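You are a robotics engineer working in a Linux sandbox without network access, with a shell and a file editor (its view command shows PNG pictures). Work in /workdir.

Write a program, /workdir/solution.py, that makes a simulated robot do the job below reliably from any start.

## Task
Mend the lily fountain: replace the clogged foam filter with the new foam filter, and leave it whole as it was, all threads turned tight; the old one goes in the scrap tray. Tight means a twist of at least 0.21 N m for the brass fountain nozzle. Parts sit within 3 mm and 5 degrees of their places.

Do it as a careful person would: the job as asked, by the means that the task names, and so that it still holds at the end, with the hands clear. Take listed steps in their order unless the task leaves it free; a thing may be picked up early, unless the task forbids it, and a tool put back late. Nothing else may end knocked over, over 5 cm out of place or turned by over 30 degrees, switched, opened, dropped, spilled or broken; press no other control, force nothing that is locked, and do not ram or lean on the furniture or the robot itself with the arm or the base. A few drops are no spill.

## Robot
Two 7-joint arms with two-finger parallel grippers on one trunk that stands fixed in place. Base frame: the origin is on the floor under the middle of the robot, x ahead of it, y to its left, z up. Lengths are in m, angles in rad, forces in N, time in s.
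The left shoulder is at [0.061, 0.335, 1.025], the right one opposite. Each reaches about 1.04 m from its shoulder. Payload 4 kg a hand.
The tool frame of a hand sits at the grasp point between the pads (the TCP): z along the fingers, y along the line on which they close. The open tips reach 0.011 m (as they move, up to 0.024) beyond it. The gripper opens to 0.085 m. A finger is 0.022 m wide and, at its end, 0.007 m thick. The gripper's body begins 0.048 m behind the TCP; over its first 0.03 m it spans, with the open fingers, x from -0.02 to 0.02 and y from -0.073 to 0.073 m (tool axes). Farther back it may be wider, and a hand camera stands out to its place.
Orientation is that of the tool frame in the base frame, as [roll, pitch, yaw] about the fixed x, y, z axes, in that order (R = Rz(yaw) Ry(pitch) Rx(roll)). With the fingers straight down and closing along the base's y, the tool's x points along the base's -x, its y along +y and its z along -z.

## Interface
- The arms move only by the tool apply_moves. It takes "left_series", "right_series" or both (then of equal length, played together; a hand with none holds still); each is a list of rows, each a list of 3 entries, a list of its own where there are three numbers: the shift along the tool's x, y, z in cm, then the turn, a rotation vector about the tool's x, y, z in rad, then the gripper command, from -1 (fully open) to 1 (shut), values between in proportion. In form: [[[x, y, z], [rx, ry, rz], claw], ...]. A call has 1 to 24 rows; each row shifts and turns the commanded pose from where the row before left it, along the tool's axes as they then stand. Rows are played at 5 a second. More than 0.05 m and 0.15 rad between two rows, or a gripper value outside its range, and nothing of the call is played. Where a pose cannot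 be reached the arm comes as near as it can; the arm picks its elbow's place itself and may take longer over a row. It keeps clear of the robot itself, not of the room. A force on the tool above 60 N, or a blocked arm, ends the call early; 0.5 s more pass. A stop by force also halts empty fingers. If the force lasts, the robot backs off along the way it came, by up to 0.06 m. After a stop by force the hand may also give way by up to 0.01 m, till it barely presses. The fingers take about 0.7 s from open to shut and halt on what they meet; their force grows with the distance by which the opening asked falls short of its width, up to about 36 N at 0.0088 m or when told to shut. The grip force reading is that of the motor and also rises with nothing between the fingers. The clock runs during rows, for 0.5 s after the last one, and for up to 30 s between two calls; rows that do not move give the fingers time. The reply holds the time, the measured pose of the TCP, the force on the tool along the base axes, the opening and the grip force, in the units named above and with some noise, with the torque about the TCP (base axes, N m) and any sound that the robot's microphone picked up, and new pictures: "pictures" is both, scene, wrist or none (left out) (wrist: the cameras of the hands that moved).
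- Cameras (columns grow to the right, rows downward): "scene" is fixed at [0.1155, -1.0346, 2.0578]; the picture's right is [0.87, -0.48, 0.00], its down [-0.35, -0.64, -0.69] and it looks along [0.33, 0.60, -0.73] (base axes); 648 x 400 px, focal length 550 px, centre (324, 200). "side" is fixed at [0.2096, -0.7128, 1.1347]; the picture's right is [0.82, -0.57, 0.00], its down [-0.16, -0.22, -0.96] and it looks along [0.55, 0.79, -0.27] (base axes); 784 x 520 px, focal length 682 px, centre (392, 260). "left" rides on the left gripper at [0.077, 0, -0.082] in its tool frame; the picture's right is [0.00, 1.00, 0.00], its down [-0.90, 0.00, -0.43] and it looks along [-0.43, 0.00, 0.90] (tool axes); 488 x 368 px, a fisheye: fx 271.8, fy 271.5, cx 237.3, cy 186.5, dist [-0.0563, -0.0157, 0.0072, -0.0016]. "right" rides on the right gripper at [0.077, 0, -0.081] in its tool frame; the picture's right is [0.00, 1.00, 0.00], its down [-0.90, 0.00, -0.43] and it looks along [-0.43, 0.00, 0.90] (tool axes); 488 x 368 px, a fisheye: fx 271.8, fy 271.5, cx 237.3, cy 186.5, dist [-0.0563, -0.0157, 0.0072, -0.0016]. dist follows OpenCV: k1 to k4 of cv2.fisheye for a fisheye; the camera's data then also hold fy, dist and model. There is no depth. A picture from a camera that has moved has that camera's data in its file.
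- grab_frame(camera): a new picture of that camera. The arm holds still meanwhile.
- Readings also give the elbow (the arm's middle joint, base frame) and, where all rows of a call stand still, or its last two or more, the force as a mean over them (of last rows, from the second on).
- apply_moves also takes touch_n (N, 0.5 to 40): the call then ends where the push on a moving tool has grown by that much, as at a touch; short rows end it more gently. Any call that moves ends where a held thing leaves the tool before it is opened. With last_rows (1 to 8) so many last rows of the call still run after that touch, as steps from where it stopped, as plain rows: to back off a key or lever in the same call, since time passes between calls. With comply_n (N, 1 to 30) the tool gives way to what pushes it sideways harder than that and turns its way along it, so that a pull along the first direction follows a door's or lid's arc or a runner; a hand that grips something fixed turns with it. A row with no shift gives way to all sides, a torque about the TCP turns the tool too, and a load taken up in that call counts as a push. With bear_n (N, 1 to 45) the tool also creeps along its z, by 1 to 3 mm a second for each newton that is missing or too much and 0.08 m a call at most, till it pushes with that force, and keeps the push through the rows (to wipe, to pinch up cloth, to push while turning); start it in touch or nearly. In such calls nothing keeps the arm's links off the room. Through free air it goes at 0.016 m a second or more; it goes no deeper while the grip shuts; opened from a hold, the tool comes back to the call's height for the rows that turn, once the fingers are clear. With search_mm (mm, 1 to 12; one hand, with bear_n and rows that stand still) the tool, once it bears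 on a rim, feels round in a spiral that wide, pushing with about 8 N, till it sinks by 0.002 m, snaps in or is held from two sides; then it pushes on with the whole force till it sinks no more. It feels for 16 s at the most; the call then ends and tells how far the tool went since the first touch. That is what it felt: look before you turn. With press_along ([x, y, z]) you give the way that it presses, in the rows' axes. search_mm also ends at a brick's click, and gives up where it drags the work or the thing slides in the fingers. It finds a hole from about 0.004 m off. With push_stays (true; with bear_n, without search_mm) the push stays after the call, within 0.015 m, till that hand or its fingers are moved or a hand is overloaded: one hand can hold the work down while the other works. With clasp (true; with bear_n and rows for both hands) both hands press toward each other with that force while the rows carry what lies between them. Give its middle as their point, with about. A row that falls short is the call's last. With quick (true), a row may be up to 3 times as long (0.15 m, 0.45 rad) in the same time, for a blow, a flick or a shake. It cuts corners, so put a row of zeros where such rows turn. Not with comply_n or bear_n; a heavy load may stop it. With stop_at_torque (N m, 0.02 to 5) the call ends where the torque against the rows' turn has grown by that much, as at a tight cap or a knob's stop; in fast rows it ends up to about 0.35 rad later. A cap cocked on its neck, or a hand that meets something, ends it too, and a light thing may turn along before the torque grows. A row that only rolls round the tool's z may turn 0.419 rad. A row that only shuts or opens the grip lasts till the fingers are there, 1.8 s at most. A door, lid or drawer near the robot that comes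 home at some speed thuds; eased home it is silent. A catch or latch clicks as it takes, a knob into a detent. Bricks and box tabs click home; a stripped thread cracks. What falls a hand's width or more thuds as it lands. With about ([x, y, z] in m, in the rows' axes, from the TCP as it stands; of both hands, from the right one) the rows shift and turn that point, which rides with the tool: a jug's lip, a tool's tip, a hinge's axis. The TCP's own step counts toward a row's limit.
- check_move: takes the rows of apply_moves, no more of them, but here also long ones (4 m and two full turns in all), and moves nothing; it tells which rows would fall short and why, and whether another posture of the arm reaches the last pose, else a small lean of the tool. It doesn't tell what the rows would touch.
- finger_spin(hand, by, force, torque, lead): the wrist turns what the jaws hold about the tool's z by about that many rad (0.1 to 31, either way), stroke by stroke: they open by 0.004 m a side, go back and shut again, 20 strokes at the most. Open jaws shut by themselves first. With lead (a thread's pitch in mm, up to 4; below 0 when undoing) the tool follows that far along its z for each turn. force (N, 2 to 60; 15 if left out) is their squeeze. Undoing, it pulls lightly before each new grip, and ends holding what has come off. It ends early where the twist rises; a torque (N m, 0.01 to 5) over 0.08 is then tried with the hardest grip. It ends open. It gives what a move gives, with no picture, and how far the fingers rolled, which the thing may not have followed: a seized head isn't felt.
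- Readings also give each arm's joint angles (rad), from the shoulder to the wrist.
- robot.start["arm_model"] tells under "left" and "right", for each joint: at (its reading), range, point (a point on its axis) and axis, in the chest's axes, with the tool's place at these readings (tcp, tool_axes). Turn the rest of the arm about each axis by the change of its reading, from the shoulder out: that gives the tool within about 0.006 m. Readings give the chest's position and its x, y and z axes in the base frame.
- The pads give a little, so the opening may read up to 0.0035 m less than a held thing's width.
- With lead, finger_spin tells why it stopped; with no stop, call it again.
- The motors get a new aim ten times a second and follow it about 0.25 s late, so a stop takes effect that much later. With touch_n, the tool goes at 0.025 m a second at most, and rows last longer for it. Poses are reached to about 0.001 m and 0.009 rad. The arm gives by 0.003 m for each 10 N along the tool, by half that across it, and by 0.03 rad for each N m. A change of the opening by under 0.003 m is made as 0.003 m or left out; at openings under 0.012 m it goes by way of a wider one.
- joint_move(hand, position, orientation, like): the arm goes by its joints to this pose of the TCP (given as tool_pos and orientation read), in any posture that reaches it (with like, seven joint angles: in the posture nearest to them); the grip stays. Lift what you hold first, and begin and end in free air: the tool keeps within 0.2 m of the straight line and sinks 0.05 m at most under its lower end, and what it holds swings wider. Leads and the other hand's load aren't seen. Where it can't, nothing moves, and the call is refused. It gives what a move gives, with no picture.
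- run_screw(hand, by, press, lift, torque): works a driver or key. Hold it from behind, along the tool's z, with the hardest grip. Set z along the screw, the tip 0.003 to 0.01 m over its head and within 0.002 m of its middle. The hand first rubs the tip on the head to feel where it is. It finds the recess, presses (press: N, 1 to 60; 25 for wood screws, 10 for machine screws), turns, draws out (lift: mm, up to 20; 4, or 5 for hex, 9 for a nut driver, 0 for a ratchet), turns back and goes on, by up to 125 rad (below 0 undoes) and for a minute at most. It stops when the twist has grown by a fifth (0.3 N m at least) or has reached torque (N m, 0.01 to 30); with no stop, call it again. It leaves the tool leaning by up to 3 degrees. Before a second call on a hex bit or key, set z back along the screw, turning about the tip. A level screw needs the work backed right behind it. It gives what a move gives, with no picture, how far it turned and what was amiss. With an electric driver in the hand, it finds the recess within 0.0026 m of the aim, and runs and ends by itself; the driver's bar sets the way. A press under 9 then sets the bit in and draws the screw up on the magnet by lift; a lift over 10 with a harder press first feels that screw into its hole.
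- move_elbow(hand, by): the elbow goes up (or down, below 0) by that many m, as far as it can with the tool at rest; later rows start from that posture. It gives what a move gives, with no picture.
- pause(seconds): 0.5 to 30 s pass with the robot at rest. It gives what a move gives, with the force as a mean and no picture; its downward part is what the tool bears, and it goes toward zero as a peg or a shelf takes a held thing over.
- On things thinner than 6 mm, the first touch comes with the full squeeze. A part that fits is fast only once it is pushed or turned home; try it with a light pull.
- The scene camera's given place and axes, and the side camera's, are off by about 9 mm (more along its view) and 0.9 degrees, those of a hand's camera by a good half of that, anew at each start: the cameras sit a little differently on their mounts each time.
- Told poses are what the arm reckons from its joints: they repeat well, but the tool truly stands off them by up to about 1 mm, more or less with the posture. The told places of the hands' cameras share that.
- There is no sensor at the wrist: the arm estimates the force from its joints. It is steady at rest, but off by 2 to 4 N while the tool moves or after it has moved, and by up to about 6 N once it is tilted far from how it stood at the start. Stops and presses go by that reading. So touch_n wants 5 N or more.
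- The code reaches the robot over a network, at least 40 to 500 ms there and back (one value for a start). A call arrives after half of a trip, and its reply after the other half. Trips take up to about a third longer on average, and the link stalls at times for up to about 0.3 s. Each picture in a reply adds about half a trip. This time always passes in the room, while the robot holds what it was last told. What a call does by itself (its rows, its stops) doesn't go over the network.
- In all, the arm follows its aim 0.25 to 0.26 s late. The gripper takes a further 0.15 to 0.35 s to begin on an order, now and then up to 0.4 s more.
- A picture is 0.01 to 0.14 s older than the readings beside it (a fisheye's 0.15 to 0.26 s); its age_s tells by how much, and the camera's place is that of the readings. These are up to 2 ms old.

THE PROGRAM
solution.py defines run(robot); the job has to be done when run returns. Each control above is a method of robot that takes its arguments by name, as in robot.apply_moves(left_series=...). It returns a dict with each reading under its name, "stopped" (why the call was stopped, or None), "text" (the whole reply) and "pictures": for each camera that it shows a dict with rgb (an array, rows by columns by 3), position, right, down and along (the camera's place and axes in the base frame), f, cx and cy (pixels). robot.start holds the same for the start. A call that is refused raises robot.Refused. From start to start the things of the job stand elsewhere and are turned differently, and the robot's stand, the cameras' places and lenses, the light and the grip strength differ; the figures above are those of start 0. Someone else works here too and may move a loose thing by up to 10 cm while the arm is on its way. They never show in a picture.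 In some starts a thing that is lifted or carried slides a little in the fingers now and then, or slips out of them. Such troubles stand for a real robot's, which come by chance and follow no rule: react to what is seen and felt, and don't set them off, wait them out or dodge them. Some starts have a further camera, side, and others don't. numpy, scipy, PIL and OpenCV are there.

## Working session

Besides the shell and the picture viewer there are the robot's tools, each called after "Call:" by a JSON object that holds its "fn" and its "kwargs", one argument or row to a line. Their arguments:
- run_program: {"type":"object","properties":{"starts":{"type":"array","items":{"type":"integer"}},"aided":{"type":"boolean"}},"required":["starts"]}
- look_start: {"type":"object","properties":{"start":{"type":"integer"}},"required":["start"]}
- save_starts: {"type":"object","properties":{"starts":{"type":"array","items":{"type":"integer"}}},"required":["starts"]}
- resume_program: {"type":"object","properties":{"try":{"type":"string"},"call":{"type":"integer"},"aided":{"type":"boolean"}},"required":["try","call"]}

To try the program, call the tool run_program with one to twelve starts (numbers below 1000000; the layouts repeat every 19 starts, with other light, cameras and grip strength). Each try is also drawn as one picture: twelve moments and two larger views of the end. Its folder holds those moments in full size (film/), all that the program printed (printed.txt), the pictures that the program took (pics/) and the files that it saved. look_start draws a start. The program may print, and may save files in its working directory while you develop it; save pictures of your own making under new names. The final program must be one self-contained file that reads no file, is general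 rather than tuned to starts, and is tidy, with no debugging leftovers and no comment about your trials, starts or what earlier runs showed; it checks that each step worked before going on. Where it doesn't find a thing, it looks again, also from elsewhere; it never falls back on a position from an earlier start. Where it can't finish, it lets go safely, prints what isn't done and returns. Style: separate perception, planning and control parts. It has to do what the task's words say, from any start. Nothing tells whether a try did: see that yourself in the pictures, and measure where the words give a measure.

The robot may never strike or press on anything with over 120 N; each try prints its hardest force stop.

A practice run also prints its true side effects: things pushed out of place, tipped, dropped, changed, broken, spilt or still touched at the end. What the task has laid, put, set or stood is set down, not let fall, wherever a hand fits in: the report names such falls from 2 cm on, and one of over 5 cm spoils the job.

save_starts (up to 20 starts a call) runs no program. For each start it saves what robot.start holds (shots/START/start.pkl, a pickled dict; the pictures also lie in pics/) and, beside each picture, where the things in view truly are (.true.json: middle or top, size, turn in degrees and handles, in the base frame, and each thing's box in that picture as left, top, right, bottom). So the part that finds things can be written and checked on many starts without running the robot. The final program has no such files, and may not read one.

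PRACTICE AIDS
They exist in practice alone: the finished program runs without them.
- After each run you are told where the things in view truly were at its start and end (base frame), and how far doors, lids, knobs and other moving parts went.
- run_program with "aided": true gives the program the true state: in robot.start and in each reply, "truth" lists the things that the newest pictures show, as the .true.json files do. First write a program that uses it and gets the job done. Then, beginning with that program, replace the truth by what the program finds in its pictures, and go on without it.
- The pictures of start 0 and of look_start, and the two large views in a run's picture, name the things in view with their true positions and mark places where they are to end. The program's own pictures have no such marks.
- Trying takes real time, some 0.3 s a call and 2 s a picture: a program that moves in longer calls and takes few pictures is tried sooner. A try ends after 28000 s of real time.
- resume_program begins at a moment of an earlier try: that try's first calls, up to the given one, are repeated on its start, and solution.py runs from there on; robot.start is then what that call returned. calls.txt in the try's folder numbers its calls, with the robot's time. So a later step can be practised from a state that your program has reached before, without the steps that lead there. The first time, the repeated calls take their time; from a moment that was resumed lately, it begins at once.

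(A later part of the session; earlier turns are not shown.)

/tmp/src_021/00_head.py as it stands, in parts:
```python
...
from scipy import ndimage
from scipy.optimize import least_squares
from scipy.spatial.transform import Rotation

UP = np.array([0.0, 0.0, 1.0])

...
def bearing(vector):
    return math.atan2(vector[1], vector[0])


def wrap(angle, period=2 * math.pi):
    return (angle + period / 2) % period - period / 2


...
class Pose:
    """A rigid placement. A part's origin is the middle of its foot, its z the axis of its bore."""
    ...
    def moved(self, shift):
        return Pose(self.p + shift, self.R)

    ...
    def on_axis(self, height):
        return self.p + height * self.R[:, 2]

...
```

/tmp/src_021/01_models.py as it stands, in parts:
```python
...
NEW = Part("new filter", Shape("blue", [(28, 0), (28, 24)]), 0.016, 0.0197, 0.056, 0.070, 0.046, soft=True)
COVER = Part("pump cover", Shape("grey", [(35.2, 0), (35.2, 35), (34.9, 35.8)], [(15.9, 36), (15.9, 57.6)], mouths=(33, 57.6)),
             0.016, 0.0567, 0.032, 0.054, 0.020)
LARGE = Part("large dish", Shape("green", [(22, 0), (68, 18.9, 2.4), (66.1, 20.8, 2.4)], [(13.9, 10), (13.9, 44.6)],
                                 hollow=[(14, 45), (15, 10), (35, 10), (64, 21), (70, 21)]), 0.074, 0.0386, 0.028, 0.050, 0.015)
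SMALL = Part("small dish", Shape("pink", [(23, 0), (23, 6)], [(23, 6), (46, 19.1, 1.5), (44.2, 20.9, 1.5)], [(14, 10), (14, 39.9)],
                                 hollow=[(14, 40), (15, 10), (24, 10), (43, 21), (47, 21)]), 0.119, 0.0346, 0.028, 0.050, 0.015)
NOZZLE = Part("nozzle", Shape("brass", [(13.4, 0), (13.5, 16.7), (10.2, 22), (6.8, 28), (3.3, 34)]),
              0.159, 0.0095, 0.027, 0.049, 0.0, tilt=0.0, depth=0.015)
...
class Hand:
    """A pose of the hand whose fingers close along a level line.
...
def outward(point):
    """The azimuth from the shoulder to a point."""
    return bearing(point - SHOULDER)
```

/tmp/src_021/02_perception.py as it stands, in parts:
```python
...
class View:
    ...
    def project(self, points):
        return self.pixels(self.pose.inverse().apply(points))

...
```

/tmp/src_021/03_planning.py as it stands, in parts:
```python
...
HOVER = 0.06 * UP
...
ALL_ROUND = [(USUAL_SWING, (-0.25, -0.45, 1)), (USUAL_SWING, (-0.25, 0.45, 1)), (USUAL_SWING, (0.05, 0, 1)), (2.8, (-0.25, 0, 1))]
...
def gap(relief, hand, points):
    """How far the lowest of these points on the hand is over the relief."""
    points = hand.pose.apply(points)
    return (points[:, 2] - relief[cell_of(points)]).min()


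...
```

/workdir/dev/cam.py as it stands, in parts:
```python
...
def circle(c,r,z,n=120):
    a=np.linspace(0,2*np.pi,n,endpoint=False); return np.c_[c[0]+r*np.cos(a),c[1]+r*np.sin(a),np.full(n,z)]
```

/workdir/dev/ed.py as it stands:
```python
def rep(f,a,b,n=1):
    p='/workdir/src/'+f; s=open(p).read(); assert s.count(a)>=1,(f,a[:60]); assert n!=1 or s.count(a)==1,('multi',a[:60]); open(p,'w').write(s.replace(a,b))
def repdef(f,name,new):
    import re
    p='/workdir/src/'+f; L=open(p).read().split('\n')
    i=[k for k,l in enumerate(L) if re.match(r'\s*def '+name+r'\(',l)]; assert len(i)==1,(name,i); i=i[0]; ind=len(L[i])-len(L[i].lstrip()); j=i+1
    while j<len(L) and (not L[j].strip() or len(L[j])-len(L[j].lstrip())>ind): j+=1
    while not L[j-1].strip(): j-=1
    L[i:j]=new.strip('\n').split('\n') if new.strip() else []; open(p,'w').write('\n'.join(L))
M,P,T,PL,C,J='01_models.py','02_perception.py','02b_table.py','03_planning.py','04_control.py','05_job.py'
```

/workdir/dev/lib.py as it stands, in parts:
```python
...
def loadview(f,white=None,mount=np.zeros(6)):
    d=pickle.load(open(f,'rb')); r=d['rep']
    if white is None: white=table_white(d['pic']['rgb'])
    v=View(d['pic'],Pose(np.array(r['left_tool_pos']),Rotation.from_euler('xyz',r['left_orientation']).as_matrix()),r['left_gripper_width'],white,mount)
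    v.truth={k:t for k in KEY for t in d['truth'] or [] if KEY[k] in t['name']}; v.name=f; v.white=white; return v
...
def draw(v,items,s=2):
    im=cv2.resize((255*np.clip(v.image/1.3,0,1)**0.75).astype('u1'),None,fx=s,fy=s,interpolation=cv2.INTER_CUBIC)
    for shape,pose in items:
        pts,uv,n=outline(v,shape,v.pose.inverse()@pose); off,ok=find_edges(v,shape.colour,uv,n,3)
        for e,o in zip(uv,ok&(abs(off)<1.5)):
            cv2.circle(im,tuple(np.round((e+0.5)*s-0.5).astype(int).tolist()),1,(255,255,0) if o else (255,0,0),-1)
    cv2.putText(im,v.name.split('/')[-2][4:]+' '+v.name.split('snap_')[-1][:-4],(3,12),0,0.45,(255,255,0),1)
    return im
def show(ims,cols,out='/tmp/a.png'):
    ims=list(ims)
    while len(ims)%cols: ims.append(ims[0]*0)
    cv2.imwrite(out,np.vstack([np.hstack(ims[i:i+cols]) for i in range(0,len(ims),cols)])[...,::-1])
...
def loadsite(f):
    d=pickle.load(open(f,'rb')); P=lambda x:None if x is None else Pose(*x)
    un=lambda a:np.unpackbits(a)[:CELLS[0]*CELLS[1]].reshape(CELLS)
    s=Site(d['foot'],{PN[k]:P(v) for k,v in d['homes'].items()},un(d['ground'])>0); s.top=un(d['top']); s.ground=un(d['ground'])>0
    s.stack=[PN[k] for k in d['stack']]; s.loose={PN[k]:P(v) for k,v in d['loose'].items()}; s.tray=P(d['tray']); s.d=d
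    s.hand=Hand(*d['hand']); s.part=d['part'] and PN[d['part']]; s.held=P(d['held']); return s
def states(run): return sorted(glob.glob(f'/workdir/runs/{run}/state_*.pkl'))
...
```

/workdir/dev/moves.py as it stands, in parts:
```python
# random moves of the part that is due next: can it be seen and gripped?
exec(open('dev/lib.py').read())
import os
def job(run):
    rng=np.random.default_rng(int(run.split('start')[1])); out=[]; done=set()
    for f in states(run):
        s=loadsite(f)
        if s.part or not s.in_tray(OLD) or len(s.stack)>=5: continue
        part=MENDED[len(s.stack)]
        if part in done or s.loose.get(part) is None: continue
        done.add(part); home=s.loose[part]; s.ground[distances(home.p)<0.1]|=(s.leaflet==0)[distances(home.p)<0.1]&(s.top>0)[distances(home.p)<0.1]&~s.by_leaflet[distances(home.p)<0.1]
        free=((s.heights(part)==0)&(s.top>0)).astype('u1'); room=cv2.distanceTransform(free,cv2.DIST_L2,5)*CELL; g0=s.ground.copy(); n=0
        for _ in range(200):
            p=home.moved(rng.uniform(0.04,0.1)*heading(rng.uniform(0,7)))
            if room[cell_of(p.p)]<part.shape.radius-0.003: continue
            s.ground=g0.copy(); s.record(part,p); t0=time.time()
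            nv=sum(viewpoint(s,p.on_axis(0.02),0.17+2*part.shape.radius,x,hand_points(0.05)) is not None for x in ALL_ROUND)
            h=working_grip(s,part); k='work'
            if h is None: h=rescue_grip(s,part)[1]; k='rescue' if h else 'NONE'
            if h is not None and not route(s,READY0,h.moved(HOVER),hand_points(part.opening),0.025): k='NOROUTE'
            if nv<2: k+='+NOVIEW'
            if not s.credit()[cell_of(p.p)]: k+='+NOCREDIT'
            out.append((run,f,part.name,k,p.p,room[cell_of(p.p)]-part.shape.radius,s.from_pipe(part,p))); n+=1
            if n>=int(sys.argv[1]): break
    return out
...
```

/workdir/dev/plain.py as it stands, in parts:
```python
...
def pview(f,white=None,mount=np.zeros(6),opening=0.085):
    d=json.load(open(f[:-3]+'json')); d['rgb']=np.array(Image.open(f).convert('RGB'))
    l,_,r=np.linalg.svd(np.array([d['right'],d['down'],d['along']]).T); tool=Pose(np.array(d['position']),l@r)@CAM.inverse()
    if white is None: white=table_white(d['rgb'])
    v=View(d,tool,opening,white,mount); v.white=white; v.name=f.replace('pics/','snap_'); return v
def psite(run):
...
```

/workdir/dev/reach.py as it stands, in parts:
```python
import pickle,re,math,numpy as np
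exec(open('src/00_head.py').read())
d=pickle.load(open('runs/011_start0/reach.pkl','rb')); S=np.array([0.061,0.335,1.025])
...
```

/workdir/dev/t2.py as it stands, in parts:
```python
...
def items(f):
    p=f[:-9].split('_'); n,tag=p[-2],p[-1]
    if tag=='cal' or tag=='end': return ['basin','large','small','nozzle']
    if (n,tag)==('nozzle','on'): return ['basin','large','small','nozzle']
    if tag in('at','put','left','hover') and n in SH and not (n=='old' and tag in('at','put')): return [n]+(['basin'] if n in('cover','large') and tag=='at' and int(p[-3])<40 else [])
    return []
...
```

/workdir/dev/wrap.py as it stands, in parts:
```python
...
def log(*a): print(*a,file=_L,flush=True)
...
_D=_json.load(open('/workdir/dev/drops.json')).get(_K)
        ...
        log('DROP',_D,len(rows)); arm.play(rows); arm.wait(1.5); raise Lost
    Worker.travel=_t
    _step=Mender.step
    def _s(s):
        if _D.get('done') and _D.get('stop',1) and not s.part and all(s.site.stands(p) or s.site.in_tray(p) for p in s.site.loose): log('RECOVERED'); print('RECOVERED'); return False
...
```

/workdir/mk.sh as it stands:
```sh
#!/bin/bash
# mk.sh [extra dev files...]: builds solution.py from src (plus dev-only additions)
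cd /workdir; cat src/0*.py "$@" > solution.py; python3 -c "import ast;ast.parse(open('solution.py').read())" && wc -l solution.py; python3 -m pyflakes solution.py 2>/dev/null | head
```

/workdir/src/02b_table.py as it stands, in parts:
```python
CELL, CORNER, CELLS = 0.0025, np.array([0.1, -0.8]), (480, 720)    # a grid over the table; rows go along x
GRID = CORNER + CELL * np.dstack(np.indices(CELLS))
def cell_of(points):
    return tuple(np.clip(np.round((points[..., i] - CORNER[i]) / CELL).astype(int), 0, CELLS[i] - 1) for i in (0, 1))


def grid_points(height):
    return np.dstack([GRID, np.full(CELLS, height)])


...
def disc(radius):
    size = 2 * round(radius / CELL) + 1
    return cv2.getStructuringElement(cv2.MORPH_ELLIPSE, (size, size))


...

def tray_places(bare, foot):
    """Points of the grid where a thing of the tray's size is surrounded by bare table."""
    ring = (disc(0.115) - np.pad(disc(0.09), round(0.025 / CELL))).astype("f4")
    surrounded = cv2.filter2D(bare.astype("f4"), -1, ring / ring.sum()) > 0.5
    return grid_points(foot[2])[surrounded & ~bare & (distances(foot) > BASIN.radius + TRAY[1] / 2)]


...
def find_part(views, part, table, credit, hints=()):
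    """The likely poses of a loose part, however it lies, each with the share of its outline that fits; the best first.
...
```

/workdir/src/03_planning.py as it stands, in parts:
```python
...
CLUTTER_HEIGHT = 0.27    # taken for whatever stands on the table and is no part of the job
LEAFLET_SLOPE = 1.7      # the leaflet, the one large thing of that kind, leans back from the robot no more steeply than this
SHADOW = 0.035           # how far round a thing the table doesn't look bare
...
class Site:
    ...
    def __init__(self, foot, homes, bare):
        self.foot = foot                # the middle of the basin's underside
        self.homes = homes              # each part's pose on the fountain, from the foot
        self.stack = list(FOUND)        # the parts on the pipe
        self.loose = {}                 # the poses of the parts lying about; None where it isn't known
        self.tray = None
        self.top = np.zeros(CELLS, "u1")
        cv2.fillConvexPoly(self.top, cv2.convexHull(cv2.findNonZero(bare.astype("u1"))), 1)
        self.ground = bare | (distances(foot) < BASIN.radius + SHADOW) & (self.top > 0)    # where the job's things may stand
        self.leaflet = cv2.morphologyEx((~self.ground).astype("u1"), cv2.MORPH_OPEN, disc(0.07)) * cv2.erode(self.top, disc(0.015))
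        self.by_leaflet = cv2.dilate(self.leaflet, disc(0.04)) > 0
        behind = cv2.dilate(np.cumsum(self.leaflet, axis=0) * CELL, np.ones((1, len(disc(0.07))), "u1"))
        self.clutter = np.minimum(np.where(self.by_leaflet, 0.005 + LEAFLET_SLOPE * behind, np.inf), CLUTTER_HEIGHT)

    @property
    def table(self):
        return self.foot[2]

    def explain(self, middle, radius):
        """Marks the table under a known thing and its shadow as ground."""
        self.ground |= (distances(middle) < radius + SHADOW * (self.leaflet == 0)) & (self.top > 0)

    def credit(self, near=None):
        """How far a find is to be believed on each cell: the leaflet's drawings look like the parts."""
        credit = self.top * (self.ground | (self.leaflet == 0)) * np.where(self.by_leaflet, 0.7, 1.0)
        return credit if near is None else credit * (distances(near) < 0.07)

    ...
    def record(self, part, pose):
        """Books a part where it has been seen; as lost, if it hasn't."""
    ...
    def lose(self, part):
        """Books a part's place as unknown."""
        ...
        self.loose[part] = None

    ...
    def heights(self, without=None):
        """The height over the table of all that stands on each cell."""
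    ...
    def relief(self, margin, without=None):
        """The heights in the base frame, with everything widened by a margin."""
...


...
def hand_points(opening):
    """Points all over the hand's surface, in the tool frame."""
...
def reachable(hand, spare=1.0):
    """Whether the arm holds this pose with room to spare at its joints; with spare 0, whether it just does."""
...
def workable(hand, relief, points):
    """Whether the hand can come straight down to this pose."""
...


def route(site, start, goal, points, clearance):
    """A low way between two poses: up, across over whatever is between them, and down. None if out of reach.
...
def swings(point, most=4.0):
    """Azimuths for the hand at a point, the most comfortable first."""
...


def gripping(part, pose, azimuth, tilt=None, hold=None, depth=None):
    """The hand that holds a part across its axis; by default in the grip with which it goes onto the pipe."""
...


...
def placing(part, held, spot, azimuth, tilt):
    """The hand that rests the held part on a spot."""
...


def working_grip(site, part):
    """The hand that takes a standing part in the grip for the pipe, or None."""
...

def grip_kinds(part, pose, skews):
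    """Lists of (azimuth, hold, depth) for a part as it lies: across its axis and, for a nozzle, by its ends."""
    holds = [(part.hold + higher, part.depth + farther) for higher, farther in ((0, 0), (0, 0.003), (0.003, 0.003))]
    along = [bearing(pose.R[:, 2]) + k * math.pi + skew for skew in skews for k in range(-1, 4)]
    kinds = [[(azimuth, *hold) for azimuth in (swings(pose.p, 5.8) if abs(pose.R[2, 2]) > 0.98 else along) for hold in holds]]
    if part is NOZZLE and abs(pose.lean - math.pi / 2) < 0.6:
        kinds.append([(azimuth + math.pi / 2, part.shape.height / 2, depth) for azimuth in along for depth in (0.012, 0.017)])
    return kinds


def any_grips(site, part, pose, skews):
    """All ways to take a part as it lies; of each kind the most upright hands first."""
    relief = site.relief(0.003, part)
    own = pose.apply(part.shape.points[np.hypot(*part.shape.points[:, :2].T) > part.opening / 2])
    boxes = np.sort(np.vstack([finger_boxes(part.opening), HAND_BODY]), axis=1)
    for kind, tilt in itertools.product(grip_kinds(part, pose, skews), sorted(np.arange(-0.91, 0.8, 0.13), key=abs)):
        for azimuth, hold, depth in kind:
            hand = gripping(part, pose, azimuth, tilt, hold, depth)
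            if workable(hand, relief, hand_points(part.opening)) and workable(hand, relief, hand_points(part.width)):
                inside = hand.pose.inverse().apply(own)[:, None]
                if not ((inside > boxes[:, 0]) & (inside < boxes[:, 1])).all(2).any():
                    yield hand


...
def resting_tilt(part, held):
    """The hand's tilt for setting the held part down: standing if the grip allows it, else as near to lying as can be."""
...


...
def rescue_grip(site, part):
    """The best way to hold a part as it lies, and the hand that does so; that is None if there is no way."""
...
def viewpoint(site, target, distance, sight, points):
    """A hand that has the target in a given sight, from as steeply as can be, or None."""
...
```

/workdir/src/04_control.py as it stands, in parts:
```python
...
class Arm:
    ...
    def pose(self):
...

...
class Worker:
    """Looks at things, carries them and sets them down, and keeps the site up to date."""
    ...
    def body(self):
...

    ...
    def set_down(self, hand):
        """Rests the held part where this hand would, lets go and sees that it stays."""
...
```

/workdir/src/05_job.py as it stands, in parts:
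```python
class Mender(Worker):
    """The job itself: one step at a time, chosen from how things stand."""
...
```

```bash
cd /workdir; export OMP_NUM_THREADS=1; cat > /tmp/v.py <<'E'
exec(open('dev/plain.py').read())
s,w,m,F=psite('021_start314')
s.stack=[NEW,COVER,LARGE,SMALL]; s.explain(np.array([0.664,0.345,0]),0.028)
for ids in ((62,63,64),(65,66,67,68)):
    V=[pview(F[i],w,m,0.049) for i in ids]; f=find_part(V,NOZZLE,s.table,s.credit()); print([((p.p*1000).round(),round(p.lean,2),round(u,2)) for p,u in f[:3]])
s.record(NOZZLE,f[0][0]); print(working_grip(s,NOZZLE),rescue_grip(s,NOZZLE)[1])
print([viewpoint(s,f[0][0].on_axis(0.017),0.2,x,hand_points(0.05)) is not None for x in ALL_ROUND])
t=time.time(); s.heights(); print(time.time()-t)
E
python3 /tmp/v.py; python3 - <<'E'
s=open('/workdir/dev/wrap.py').read()
s=s.replace("if _D:\n    _travel","""if _D and 'gap' in _D:
    _park=Worker.park
    def _p(s):
        if _D.get('done') or not s.part.name.startswith(_D['part']): return _park(s)
        site,part=s.site,s.part; relief=site.relief(0.003); far=cv2.distanceTransform(1-site.leaflet,cv2.DIST_L2,5)*CELL
        room=cv2.distanceTransform((site.ground&(site.heights()==0)).astype('u1'),cv2.DIST_L2,5)*CELL
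        spots=grid_points(site.table)[(abs(far-part.shape.radius-_D['gap'])<0.002)&(room>part.shape.radius)][::3]
        for spot in sorted(spots,key=lambda p:abs(p[1]-site.foot[1]-_D['dy'])+0.3*p[0]):
            for az in swings(spot,5.8):
                hand=placing(part,s.held,spot,az,resting_tilt(part,s.held))
                if workable(hand,relief,hand_points(part.opening)) and route(site,s.arm.hand,hand.moved(HOVER),s.body(),0.015):
                    g=site.ground.copy(); _D['done']=1; s.set_down(hand); log('DROP parked',spot); site.ground=g; site.lose(part); return
        log('no spot'); _D['done']=1; _park(s)
    Worker.park=_p
elif _D:
    _travel""")
s=s.replace("""    Worker.travel=_t
    _step=Mender.step""","""    Worker.travel=_t
if _D:
    _step=Mender.step""")
open('/workdir/dev/wrap.py','w').write(s)
E
cat > dev/drops.json <<'E'
{"10":{"part":"nozzle","gap":0.003,"dy":0.09,"stop":0},"5":{"part":"nozzle","gap":0.005,"dy":0.12,"stop":0},"16":{"part":"small","gap":0.003,"dy":0.16,"stop":0},
"11":{"part":"pump","gap":0.003,"dy":0.14,"stop":0}}
E
./mk.sh dev/wrap.py
```

```text
[(array([807., 246., 742.]), 0.04, np.float64(0.35)), (array([660., 190., 881.]), 0.85, np.float64(0.18))]
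[(array([809., 245., 739.]), 0.03, np.float64(0.69)), (array([701., 246., 740.]), 0.16, np.float64(0.19)), (array([677., 173., 886.]), 0.95, np.float64(0.18))]
None None
[True, True, True, False]
0.015516519546508789
1924 solution.py
```

```bash
cd /workdir; export OMP_NUM_THREADS=1; cat > /tmp/v.py <<'E'
exec(open('dev/plain.py').read())
s,w,m,F=psite('021_start314')
s.stack=[NEW,COVER,LARGE,SMALL]; s.explain(np.array([0.664,0.345,0]),0.028)
p=Pose(np.array([0.809,0.245,s.table])); s.record(NOZZLE,p); h=s.heights(NOZZLE)
for y in (0.28,0.27,0.26,0.245,0.23,0.22,0.21): print(y,[int(1000*h[cell_of(np.array([x,y]))]) for x in np.arange(0.80,0.88,0.005)])
rel=s.relief(0.003,NOZZLE)
for t in (0,0.13,0.26,0.39,0.52):
    print(t,[(int(reachable(H)),round(1000*float(gap(rel,H,hand_points(0.049))))) for H in (gripping(NOZZLE,p,a,t) for a in sorted(swings(p.p,1.8)))])
v=pview(F[65],w,m,0.049); im=draw(v,[],2)
for c in np.argwhere((h>0)&(cv2.erode((h>0).astype('u1'),np.ones((3,3)))==0)):
    uv=v.project(np.r_[GRID[tuple(c)],s.table][None])[0]; cv2.circle(im,tuple(np.round(uv*2).astype(int).tolist()),1,(255,0,0),-1)
show([im],1)
E
python3 /tmp/v.py
```

```text
0.28 [0, 0, 0, 0, 0, 43, 51, 60, 68, 77, 85, 94, 102, 111, 119, 128]
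0.27 [0, 0, 0, 0, 0, 56, 64, 73, 81, 90, 98, 107, 115, 124, 132, 141]
0.26 [0, 0, 0, 0, 51, 60, 68, 77, 85, 94, 102, 111, 119, 128, 136, 145]
0.245 [0, 0, 0, 0, 0, 64, 73, 81, 90, 98, 107, 115, 124, 132, 141, 149]
0.23 [0, 0, 0, 51, 60, 68, 77, 85, 94, 102, 111, 119, 128, 136, 145, 153]
0.22 [0, 0, 43, 51, 60, 68, 77, 85, 94, 102, 111, 119, 128, 136, 145, 153]
0.21 [0, 34, 43, 51, 60, 68, 77, 85, 94, 102, 111, 119, 128, 136, 145, 153]
0 [(0, -64), (0, -77), (0, -85), (0, -94), (0, -98), (0, -98), (0, -98)]
0.13 [(1, -62), (1, -75), (0, -88), (0, -92), (0, -93), (0, -94), (0, -100)]
0.26 [(1, -61), (1, -74), (1, -86), (1, -91), (0, -93), (0, -96), (0, -103)]
0.39 [(1, -59), (1, -81), (1, -85), (1, -89), (1, -92), (0, -95), (0, -106)]
0.52 [(1, -91), (1, -98), (1, -98), (1, -88), (1, -91), (0, -99), (0, -111)]
```

View /tmp/a.png

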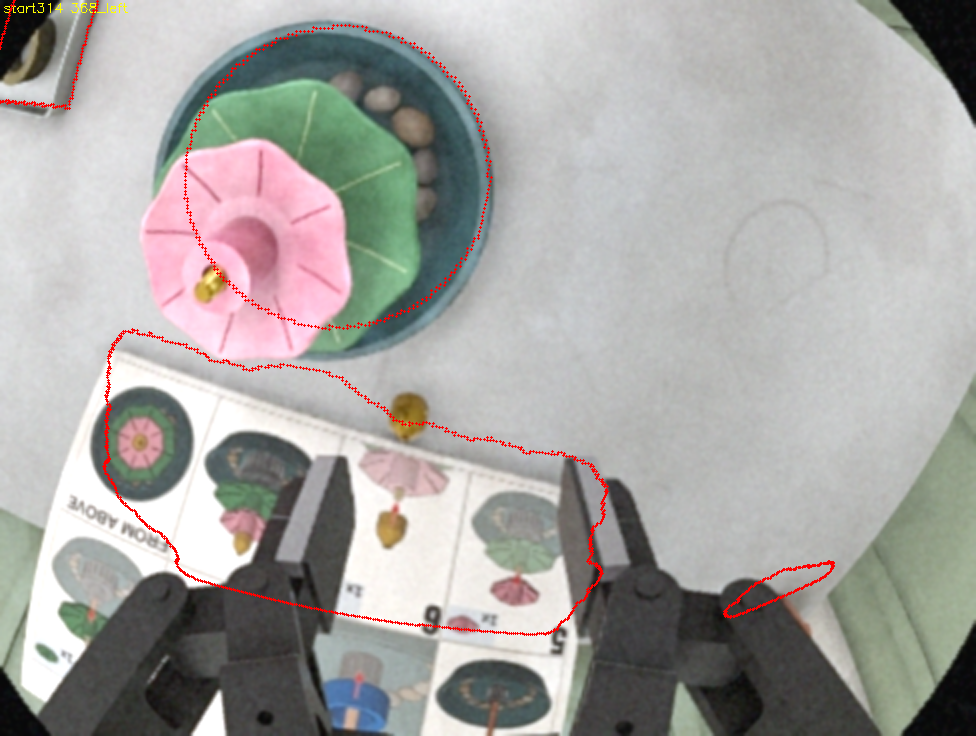

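```bash
cd /workdir; export OMP_NUM_THREADS=1; python3 - <<'E'
exec(open('dev/ed.py').read())
s=open('src/03_planning.py').read()
a=s.index('        self.leaflet = cv2.morph'); b=s.index('    @property\n    def table')
s=s[:a]+'''        self.leaflet, behind = find_leaflet(self.ground, self.top)
        self.by_leaflet = cv2.dilate(self.leaflet.astype("u1"), disc(0.04)) > 0
        self.clutter = np.clip(np.where(self.by_leaflet, LEAFLET_SLOPE * behind, np.inf), 0, CLUTTER_HEIGHT)

'''+s[b:]
s=s.replace('SHADOW * (self.leaflet == 0)','SHADOW * ~self.leaflet').replace('(self.ground | (self.leaflet == 0))','(self.ground | ~self.leaflet)')
open('src/03_planning.py','w').write(s)
rep(T,'''def tray_places(''','''def find_leaflet(ground, top):
    """The cells that the leaflet, the one large thing on the table, takes up or hides; and how far each cell is behind its foot."""
    large = cv2.morphologyEx((~ground).astype("u1"), cv2.MORPH_OPEN, disc(0.07)) * cv2.erode(top, disc(0.015))
    count, regions, stats, _ = cv2.connectedComponentsWithStats(large)
    areas = stats[:, cv2.CC_STAT_AREA] * (np.arange(count) > 0) * CELL ** 2
    if areas.max() < 0.03:
        return np.zeros(CELLS, bool), np.zeros(CELLS)
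    leaflet = regions == areas.argmax()
    columns = np.flatnonzero(leaflet.any(0))
    x, y = GRID[leaflet.argmax(0)[columns], columns].T
    slope, offset = siegelslopes(x, y)
    behind = GRID[..., 0] - offset - slope * GRID[..., 1]
    return leaflet & (behind > 0), behind


def tray_places(''')
rep('00_head.py','from scipy.optimize import least_squares\n','')
rep('00_head.py','from scipy.spatial.transform import Rotation\n','from scipy.spatial.transform import Rotation\nfrom scipy.stats import siegelslopes\n')
rep('../dev/moves.py',"(s.leaflet==0)","(~s.leaflet)")
E
grep -n least_squares src/*.py; cat > /tmp/v.py <<'E'
exec(open('dev/lib.py').read())
import os
by={}
for r in sorted(os.listdir('runs')):
    if r[:3] in('014','015','019') and states(r): by[int(r.split('start')[1])%19]=r
ims=[]
for k,run in sorted(by.items()):
    s=loadsite(states(run)[0]); d=s.d; v=loadview(glob.glob(f'runs/{run}/snap_002*')[0],d['white'],d['mount']); im=draw(v,[],1)
    lf,b=find_leaflet(s.ground,s.top); P_=grid_points(s.table)[(abs(b)<0.0013)&s.by_leaflet][::3]
    for uv in v.project(P_): cv2.circle(im,tuple(np.round(uv).astype(int).tolist()),0,(255,0,0),-1)
    c=np.clip(v.project(P_).mean(0).astype(int),(150,60),(338,308)); im=im[c[1]-60:c[1]+60,c[0]-150:c[0]+150].copy(); cv2.putText(im,str(k),(3,12),0,0.5,(255,255,0),1); ims.append(im)
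print(len(ims)); show(ims,5)
E
python3 /tmp/v.py
```

```text
19
```

View /tmp/a.png

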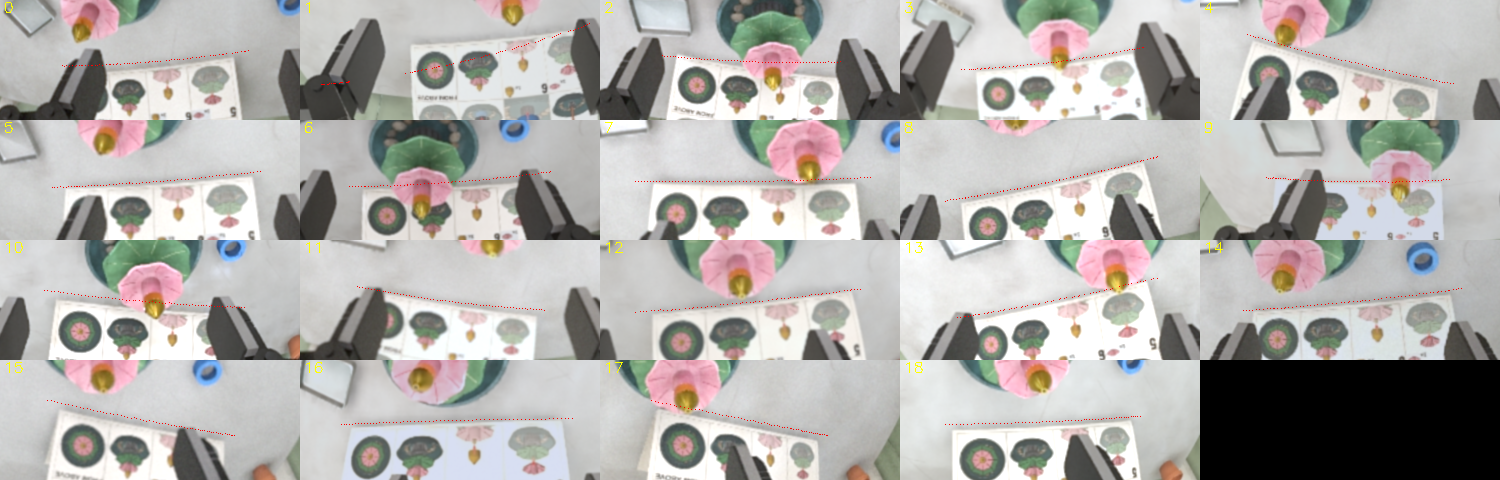

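```bash
cd /workdir; export OMP_NUM_THREADS=1; cat > /tmp/v.py <<'E'
exec(open('dev/lib.py').read())
import os
ims=[]
for run in sorted(os.listdir('runs')):
    if int(run[:3])<14 or not states(run): continue
    s=loadsite(states(run)[0]); lf,b=find_leaflet(s.ground,s.top); k=int(run.split('start')[1])%19
    sl=(b[0,100]-b[0,0])/0.25; c=cell_of(s.foot)
    ims.append((k,run,round(-b[c],3),round(sl,2),s,lf,b))
import collections
by=collections.defaultdict(list)
for x in ims: by[x[0]].append(x)
for k in sorted(by): print(k,' '.join('%d/%.2f'%(x[2]*1000,x[3]) for x in by[k]))
out=[]
for k,run,_,_,s,lf,b in by[1][:4]:
    m=np.dstack([lf*200,s.ground*90,s.top*90]).astype('u1'); m[abs(b)<0.002]=255; out.append(cv2.resize(np.ascontiguousarray(m[::-1,::-1][60:428,116:704]),None,fx=0.7,fy=0.7))
show(out,2)
E
python3 /tmp/v.py
```

```text
0 273/0.17 268/0.12 260/0.15
1 303/0.37 228/0.11 294/0.40 221/0.12
2 150/0.00 160/-0.05 152/0.00 258/0.36 142/0.00 470/0.00
3 213/0.16 211/0.27 224/0.20
4 192/-0.32 191/-0.30 192/-0.32 182/-0.31
5 205/0.09 205/0.09 216/0.10
6 134/0.05 137/0.00 133/0.07 137/0.09 134/0.05 136/0.06
7 157/0.00 155/0.00 153/0.00 207/0.47
8 274/0.27 273/0.25 274/0.27
9 155/0.28 171/0.02 169/0.03 159/0.07
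10 156/-0.16 155/-0.15 152/-0.16
11 303/-0.16 307/-0.17 302/-0.20
12 171/0.10 171/0.11
13 169/0.26 170/0.27 170/0.29 165/0.31
14 189/0.11 186/0.07 188/0.09 189/0.10
15 194/-0.27 212/-0.25 197/-0.28
16 151/-0.01 150/0.00
17 138/-0.25 136/-0.27 137/-0.25 138/-0.25
18 214/0.06 207/0.00
```

View /tmp/a.png

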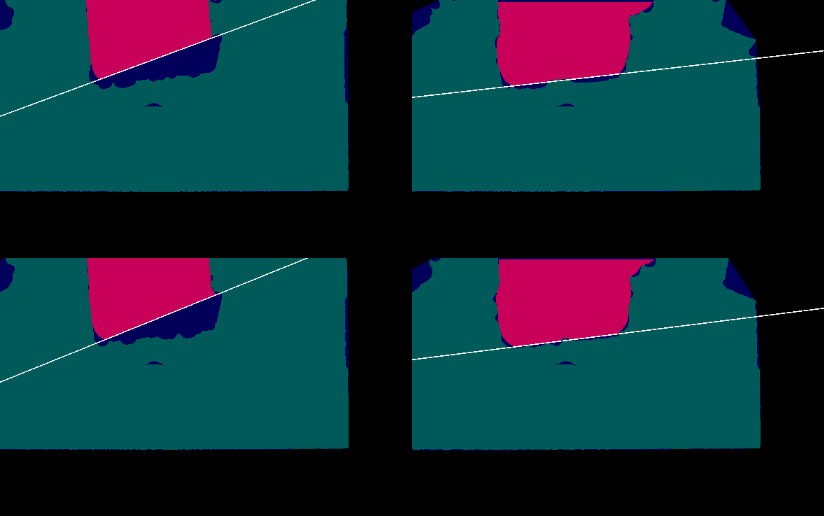

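```bash
cd /workdir; export OMP_NUM_THREADS=1; python3 - <<'E'
exec(open('dev/ed.py').read())
rep(T,'''    slope, offset = siegelslopes(x, y)
''','''    front = x < x.min() + 0.13
    slope, offset = siegelslopes(x[front], y[front])
''')
E
python3 /tmp/v.py | tr '\n' ';'; cat > /tmp/w.py <<'E'
exec(open('dev/plain.py').read())
s,w,m,F=psite('021_start314')
s.stack=[NEW,COVER,LARGE,SMALL]; s.explain(np.array([0.664,0.345,0]),0.028)
p=Pose(np.array([0.809,0.245,s.table])); s.record(NOZZLE,p); h=s.heights(NOZZLE)
for y in (0.27,0.245,0.22): print(y,[int(1000*h[cell_of(np.array([x,y]))]) for x in np.arange(0.80,0.88,0.005)])
rel=s.relief(0.003,NOZZLE)
for t in (0,0.13,0.26,0.39,0.52):
    print(t,[(int(reachable(H)),round(1000*float(gap(rel,H,hand_points(0.049))))) for H in (gripping(NOZZLE,p,a,t) for a in sorted(swings(p.p,1.8)))])
print(working_grip(s,NOZZLE),rescue_grip(s,NOZZLE)[1],outward(p.p))
E
python3 /tmp/w.py
```

```text
0 273/0.17 267/0.12 259/0.14;1 235/0.12 222/0.08 234/0.08 218/0.10;2 150/0.00 149/-0.02 152/0.00 161/-0.15 142/0.00 166/-0.22;3 213/0.25 212/0.27 224/0.19;4 192/-0.33 190/-0.30 191/-0.32 179/-0.31;5 205/0.08 205/0.08 216/0.10;6 133/0.05 137/0.00 132/0.07 134/0.08 133/0.05 136/0.07;7 155/0.00 148/-0.03 151/-0.02 149/0.02;8 274/0.27 271/0.25 275/0.27;9 162/0.04 171/0.02 169/0.03 158/0.06;10 155/-0.16 155/-0.15 152/-0.15;11 303/-0.16 307/-0.18 301/-0.20;12 171/0.11 171/0.11;13 168/0.26 170/0.27 170/0.28 165/0.31;14 189/0.11 186/0.08 188/0.09 189/0.10;15 194/-0.27 196/-0.31 197/-0.27;16 150/-0.02 150/0.00;17 138/-0.25 137/-0.26 137/-0.25 137/-0.25;18 214/0.07 205/0.00;0.27 [0, 0, 0, 0, 0, 4, 13, 21, 30, 38, 47, 55, 64, 72, 81, 89]
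0.245 [0, 0, 0, 0, 0, 11, 19, 28, 36, 45, 53, 62, 70, 79, 87, 96]
0.22 [0, 0, 0, 0, 9, 17, 26, 34, 43, 51, 60, 68, 77, 85, 94, 102]
0 [(0, -15), (0, -27), (0, -33), (0, -40), (0, -45), (0, -43), (0, -44)]
0.13 [(1, -14), (1, -25), (0, -36), (0, -38), (0, -40), (0, -41), (0, -48)]
0.26 [(1, -21), (1, -50), (1, -42), (1, -37), (0, -39), (0, -42), (0, -52)]
0.39 [(1, -59), (1, -81), (1, -81), (1, -36), (1, -38), (0, -46), (0, -58)]
0.52 [(1, -91), (1, -98), (1, -98), (1, -84), (1, -39), (0, -46), (0, -64)]
None None -0.11974521488496594
```

```bash
cd /workdir; export OMP_NUM_THREADS=1; python3 - <<'E'
exec(open('dev/ed.py').read())
rep(T,'''    behind = GRID[..., 0] - offset - slope * GRID[..., 1]
''','''    behind = GRID[..., 0] - offset - slope * GRID[..., 1] - 0.004    # the table doesn't look bare right up to an edge
''')
rep(PL,'LEAFLET_SLOPE = 1.7      # the leaflet, the one large thing of that kind, leans back from the robot no more steeply than this','LEAFLET_SLOPE = 1.6      # the leaflet leans back from the robot, no more steeply than this')
repdef(PL,'gripping','''def gripping(part, pose, azimuth, tilt=None, higher=0.0, farther=0.0, aside=0.0):
    """The hand that holds a part across its axis; by default in the grip with which it goes onto the pipe.

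    The hold may be higher on the part, farther out on the pads or aside from their middle.
    """
    hand = Hand(pose.on_axis(part.hold + higher), azimuth, part.tilt if tilt is None else tilt)
    return hand.moved(-hand.pose.R @ (aside, 0, part.depth + farther))
''')
repdef(PL,'grip_kinds','''def grip_kinds(part, pose, skews):
    """Lists of (azimuth, higher, farther, aside) for a part as it lies: across its axis and, for a nozzle, by its ends."""
    holds = [(0, 0, 0), (0, 0.003, 0), (0.003, 0.003, 0)]
    offside = [(0, 0, -0.005), (0, 0, 0.005)]
    along = [bearing(pose.R[:, 2]) + k * math.pi + skew for skew in skews for k in range(-1, 4)]
    azimuths = swings(pose.p, 5.8) if abs(pose.R[2, 2]) > 0.98 else along
    kinds = [[(azimuth, *hold) for azimuth in azimuths for hold in some] for some in (holds, offside)]
    if part is NOZZLE and abs(pose.lean - math.pi / 2) < 0.6:
        middle = part.shape.height / 2 - part.hold
        kinds.append([(azimuth + math.pi / 2, middle, farther, 0) for azimuth in along for farther in (-0.003, 0.002)])
    return kinds
''')
rep(PL,'''        for azimuth, hold, depth in kind:
            hand = gripping(part, pose, azimuth, tilt, hold, depth)
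''','''        for azimuth, *hold in kind:
            hand = gripping(part, pose, azimuth, tilt, *hold)
''')
E
grep -n "gripping(" src/*.py | cut -c1-150; python3 /tmp/w.py | tail -6;  time timeout 500 python3 dev/moves.py 24 019
```

```text
src/03_planning.py:212:def gripping(part, pose, azimuth, tilt=None, higher=0.0, farther=0.0, aside=0.0):
src/03_planning.py:260:    hands = (gripping(part, pose, azimuth) for azimuth in swings(pose.p))
src/03_planning.py:267:    hands = [gripping(part, site.seat(part), azimuth) for azimuth in swings(site.foot)]
src/03_planning.py:291:            hand = gripping(part, pose, azimuth, tilt, *hold)
src/03_planning.py:339:    later = [gripping(OLD, site.home(OLD), outward(site.foot) + USUAL_SWING)]
src/03_planning.py:341:        later.append(gripping(OLD, site.tray, outward(site.tray.p) + USUAL_SWING))
src/03_planning.py:367:            return any(workable(gripping(usual, pose, a), relief, hand_points(usual.opening)) for a in swings(pose.p, 1.0))
src/05_job.py:57:        return gripping(NOZZLE, self.site.seat(NOZZLE).moved(rise * UP), self.arm.hand.azimuth if azimuth is None else azimuth)
src/05_job.py:156:        arm.follow([gripping(SMALL, self.site.seat(SMALL), self.azimuth).moved(HOVER)], step=0.012)
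0 [(0, -8), (0, -18), (0, -24), (0, -31), (0, -33), (0, -33), (0, -34)]
0.13 [(1, -6), (1, -17), (0, -27), (0, -29), (0, -31), (0, -32), (0, -36)]
0.26 [(1, -21), (1, -50), (1, -42), (1, -28), (0, -30), (0, -31), (0, -40)]
0.39 [(1, -59), (1, -81), (1, -81), (1, -36), (1, -29), (0, -35), (0, -45)]
0.52 [(1, -91), (1, -98), (1, -98), (1, -84), (1, -30), (0, -36), (0, -52)]
None Hand(p=array([0.8, 0.2, 0.8]), azimuth=np.float64(2.8302547851150344), tilt=np.float64(-0.26)) -0.11974521488496594
('large dish', 'work') 288
('new filter', 'rescue') 87
('new filter', 'work') 201
('nozzle', 'NONE') 2
('nozzle', 'rescue') 64
('nozzle', 'work') 222
('pump cover', 'rescue') 2
('pump cover', 'work') 286
('small dish', 'rescue') 14
('small dish', 'work') 274
019_start306 nozzle NONE [796. 259. 740.] room 13 reach 739 pipe 130
019_start307 nozzle NONE [614. 193. 740.] room -3 reach 571 pipe 114
real	2m9.920s
user	3m49.639s
sys	0m26.309s
```

```bash
cd /workdir; ./mk.sh dev/wrap.py
```

```text
1945 solution.py
```

Call:
{"fn": "run_program", "kwargs": {
  "starts": [10,5,16,11],
  "aided": true
}}

```text
start 10: the program ran to its end; ended at 149 s after 79 calls; force stops 0; side effects: ff spout is still touched; picture: runs/023_start10/film.png
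truly, at the start (base frame, m): fountain basin middle [0.655, 0.171, 0.826], turned -102.0 degrees; new foam filter middle [0.664, 0.346, 0.752], turned 112.0 degrees; pump cover middle [0.655, 0.171, 0.785], turned -102.0 degrees; large lily dish middle [0.655, 0.171, 0.836], turned -102.0 degrees; small lily dish middle [0.655, 0.171, 0.879], turned -102.0 degrees; brass fountain nozzle middle [0.655, 0.171, 0.916], turned -102.0 degrees; scrap top [0.545, -0.106, 0.744], turned -103.0 degrees; scrap tray middle [0.545, -0.106, 0.751], turned -103.0 degrees
truly, at the end (base frame, m): fountain basin middle [0.655, 0.171, 0.826], turned -101.0 degrees; new foam filter middle [0.664, 0.346, 0.752], turned 112.0 degrees; pump cover middle [0.655, 0.171, 0.785], turned -101.0 degrees; large lily dish middle [0.655, 0.171, 0.836], turned -101.0 degrees; small lily dish middle [0.655, 0.171, 0.879], turned -101.0 degrees; brass fountain nozzle middle [0.654, 0.171, 0.936], turned 137.0 degrees; scrap top [0.545, -0.106, 0.744], turned -103.0 degrees; lily fountain leaflet middle [0.929, 0.186, 0.873], turned -99.0 degrees; scrap tray middle [0.545, -0.106, 0.751], turned -103.0 degrees
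step
    self.put_on() if due and fit_for_pipe(self.part, self.held) else self.park()
                                                                     ~~~~~~~~~^^
  File "solution.py", line 1909, in _p
    site,part=s.site,s.part; relief=site.relief(0.003); far=cv2.distanceTransform(1-site.leaflet,cv2.DIST_L2,5)*CELL
                                                            ~~~~~~~~~~~~~~~~~~~~~^^^^^^^^^^^^^^^^^^^^^^^^^^^^^^
cv2.error: OpenCV(4.12.0) /io/opencv/modules/imgproc/src/distransform.cpp:752: error: (-215:Assertion failed) src.type() == CV_8UC1 in function 'distanceTransform'

start 5: the program ran to its end; ended at 131 s after 71 calls; force stops 0; side effects: ff spout is still touched; picture: runs/023_start5/film.png
truly, at the start (base frame, m): fountain basin middle [0.562, 0.024, 0.826], turned -127.0 degrees; new foam filter middle [0.563, 0.263, 0.752], turned -62.0 degrees; pump cover middle [0.562, 0.024, 0.785], turned -127.0 degrees; large lily dish middle [0.562, 0.024, 0.836], turned -127.0 degrees; small lily dish middle [0.562, 0.024, 0.879], turned -127.0 degrees; brass fountain nozzle middle [0.562, 0.024, 0.916], turned -127.0 degrees; scrap top [0.661, -0.262, 0.744], turned -81.0 degrees
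truly, at the end (base frame, m): fountain basin middle [0.562, 0.025, 0.826], turned -127.0 degrees; new foam filter middle [0.563, 0.263, 0.752], turned -62.0 degrees; pump cover middle [0.562, 0.025, 0.785], turned -127.0 degrees; large lily dish middle [0.562, 0.025, 0.836], turned -127.0 degrees; small lily dish middle [0.562, 0.025, 0.879], turned -127.0 degrees; brass fountain nozzle middle [0.561, 0.026, 0.936], turned 89.0 degrees; scrap top [0.661, -0.262, 0.744], turned -81.0 degrees; lily fountain leaflet middle [0.878, 0.058, 0.873], turned -85.0 degrees; scrap tray middle [0.661, -0.262, 0.751], turned -81.0 degrees
step
    self.put_on() if due and fit_for_pipe(self.part, self.held) else self.park()
                                                                     ~~~~~~~~~^^
  File "solution.py", line 1909, in _p
    site,part=s.site,s.part; relief=site.relief(0.003); far=cv2.distanceTransform(1-site.leaflet,cv2.DIST_L2,5)*CELL
                                                            ~~~~~~~~~~~~~~~~~~~~~^^^^^^^^^^^^^^^^^^^^^^^^^^^^^^
cv2.error: OpenCV(4.12.0) /io/opencv/modules/imgproc/src/distransform.cpp:752: error: (-215:Assertion failed) src.type() == CV_8UC1 in function 'distanceTransform'

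start 16: the program ran to its end; ended at 171 s after 102 calls; force stops 0; side effects: ff small is still touched; picture: runs/023_start16/film.png
truly, at the start (base frame, m): fountain basin middle [0.499, 0.042, 0.826], turned -81.0 degrees; new foam filter middle [0.445, 0.299, 0.752], turned 89.0 degrees; pump cover middle [0.499, 0.042, 0.785], turned -81.0 degrees; large lily dish middle [0.499, 0.042, 0.836], turned -81.0 degrees; small lily dish middle [0.499, 0.042, 0.879], turned -81.0 degrees; brass fountain nozzle middle [0.499, 0.042, 0.916], turned -81.0 degrees; scrap top [0.533, -0.21, 0.744], turned -119.0 degrees; lily fountain leaflet middle [0.75, 0.031, 0.873], turned -89.0 degrees; scrap tray middle [0.533, -0.21, 0.751], turned -119.0 degrees
truly, at the end (base frame, m): fountain basin middle [0.499, 0.042, 0.826], turned -81.0 degrees; new foam filter middle [0.445, 0.299, 0.752], turned 89.0 degrees; pump cover middle [0.499, 0.042, 0.785], turned -81.0 degrees; large lily dish middle [0.499, 0.042, 0.836], turned -81.0 degrees; small lily dish middle [0.5, 0.042, 0.938], turned -81.0 degrees; brass fountain nozzle middle [0.58, 0.179, 0.757], turned 26.0 degrees; scrap top [0.533, -0.21, 0.744], turned -119.0 degrees; lily fountain leaflet middle [0.75, 0.031, 0.873], turned -89.0 degrees; scrap tray middle [0.533, -0.21, 0.751], turned -119.0 degrees
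step
    self.put_on() if due and fit_for_pipe(self.part, self.held) else self.park()
                                                                     ~~~~~~~~~^^
  File "solution.py", line 1909, in _p
    site,part=s.site,s.part; relief=site.relief(0.003); far=cv2.distanceTransform(1-site.leaflet,cv2.DIST_L2,5)*CELL
                                                            ~~~~~~~~~~~~~~~~~~~~~^^^^^^^^^^^^^^^^^^^^^^^^^^^^^^
cv2.error: OpenCV(4.12.0) /io/opencv/modules/imgproc/src/distransform.cpp:752: error: (-215:Assertion failed) src.type() == CV_8UC1 in function 'distanceTransform'

start 11: the program ran to its end; ended at 258 s after 143 calls; force stops 0; side effects: ff cover is still touched; picture: runs/023_start11/film.png
truly, at the start (base frame, m): fountain basin middle [0.582, 0.135, 0.826], turned -37.0 degrees; new foam filter middle [0.618, 0.365, 0.752], turned 109.0 degrees; pump cover middle [0.582, 0.135, 0.785], turned -37.0 degrees; large lily dish middle [0.582, 0.135, 0.836], turned -37.0 degrees; small lily dish middle [0.582, 0.135, 0.879], turned -37.0 degrees; brass fountain nozzle middle [0.582, 0.135, 0.916], turned -37.0 degrees; scrap top [0.652, -0.115, 0.744], turned -104.0 degrees; scrap tray middle [0.652, -0.115, 0.751], turned -104.0 degrees
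truly, at the end (base frame, m): fountain basin middle [0.582, 0.135, 0.826], turned -37.0 degrees; new foam filter middle [0.618, 0.365, 0.752], turned 109.0 degrees; pump cover middle [0.583, 0.135, 0.948], turned -37.0 degrees; large lily dish middle [0.761, 0.321, 0.762], turned -17.0 degrees; small lily dish middle [0.72, 0.02, 0.76], turned -27.0 degrees; brass fountain nozzle middle [0.72, 0.199, 0.757], turned -31.0 degrees; clogged foam filter middle [0.582, 0.135, 0.768], turned -37.0 degrees; scrap top [0.652, -0.115, 0.744], turned -104.0 degrees; scrap tray middle [0.652, -0.115, 0.751], turned -104.0 degrees; lily fountain leaflet middle [0.979, 0.034, 0.873], turned -103.0 degrees
step
    self.put_on() if due and fit_for_pipe(self.part, self.held) else self.park()
                                                                     ~~~~~~~~~^^
  File "solution.py", line 1909, in _p
    site,part=s.site,s.part; relief=site.relief(0.003); far=cv2.distanceTransform(1-site.leaflet,cv2.DIST_L2,5)*CELL
                                                            ~~~~~~~~~~~~~~~~~~~~~^^^^^^^^^^^^^^^^^^^^^^^^^^^^^^
cv2.error: OpenCV(4.12.0) /io/opencv/modules/imgproc/src/distransform.cpp:752: error: (-215:Assertion failed) src.type() == CV_8UC1 in function 'distanceTransform'
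```

```bash
cd /workdir; sed -i "s/cv2.distanceTransform(1-site.leaflet,/cv2.distanceTransform((~site.leaflet).astype('u1'),/" dev/wrap.py; ./mk.sh dev/wrap.py
```

```text
1945 solution.py
```

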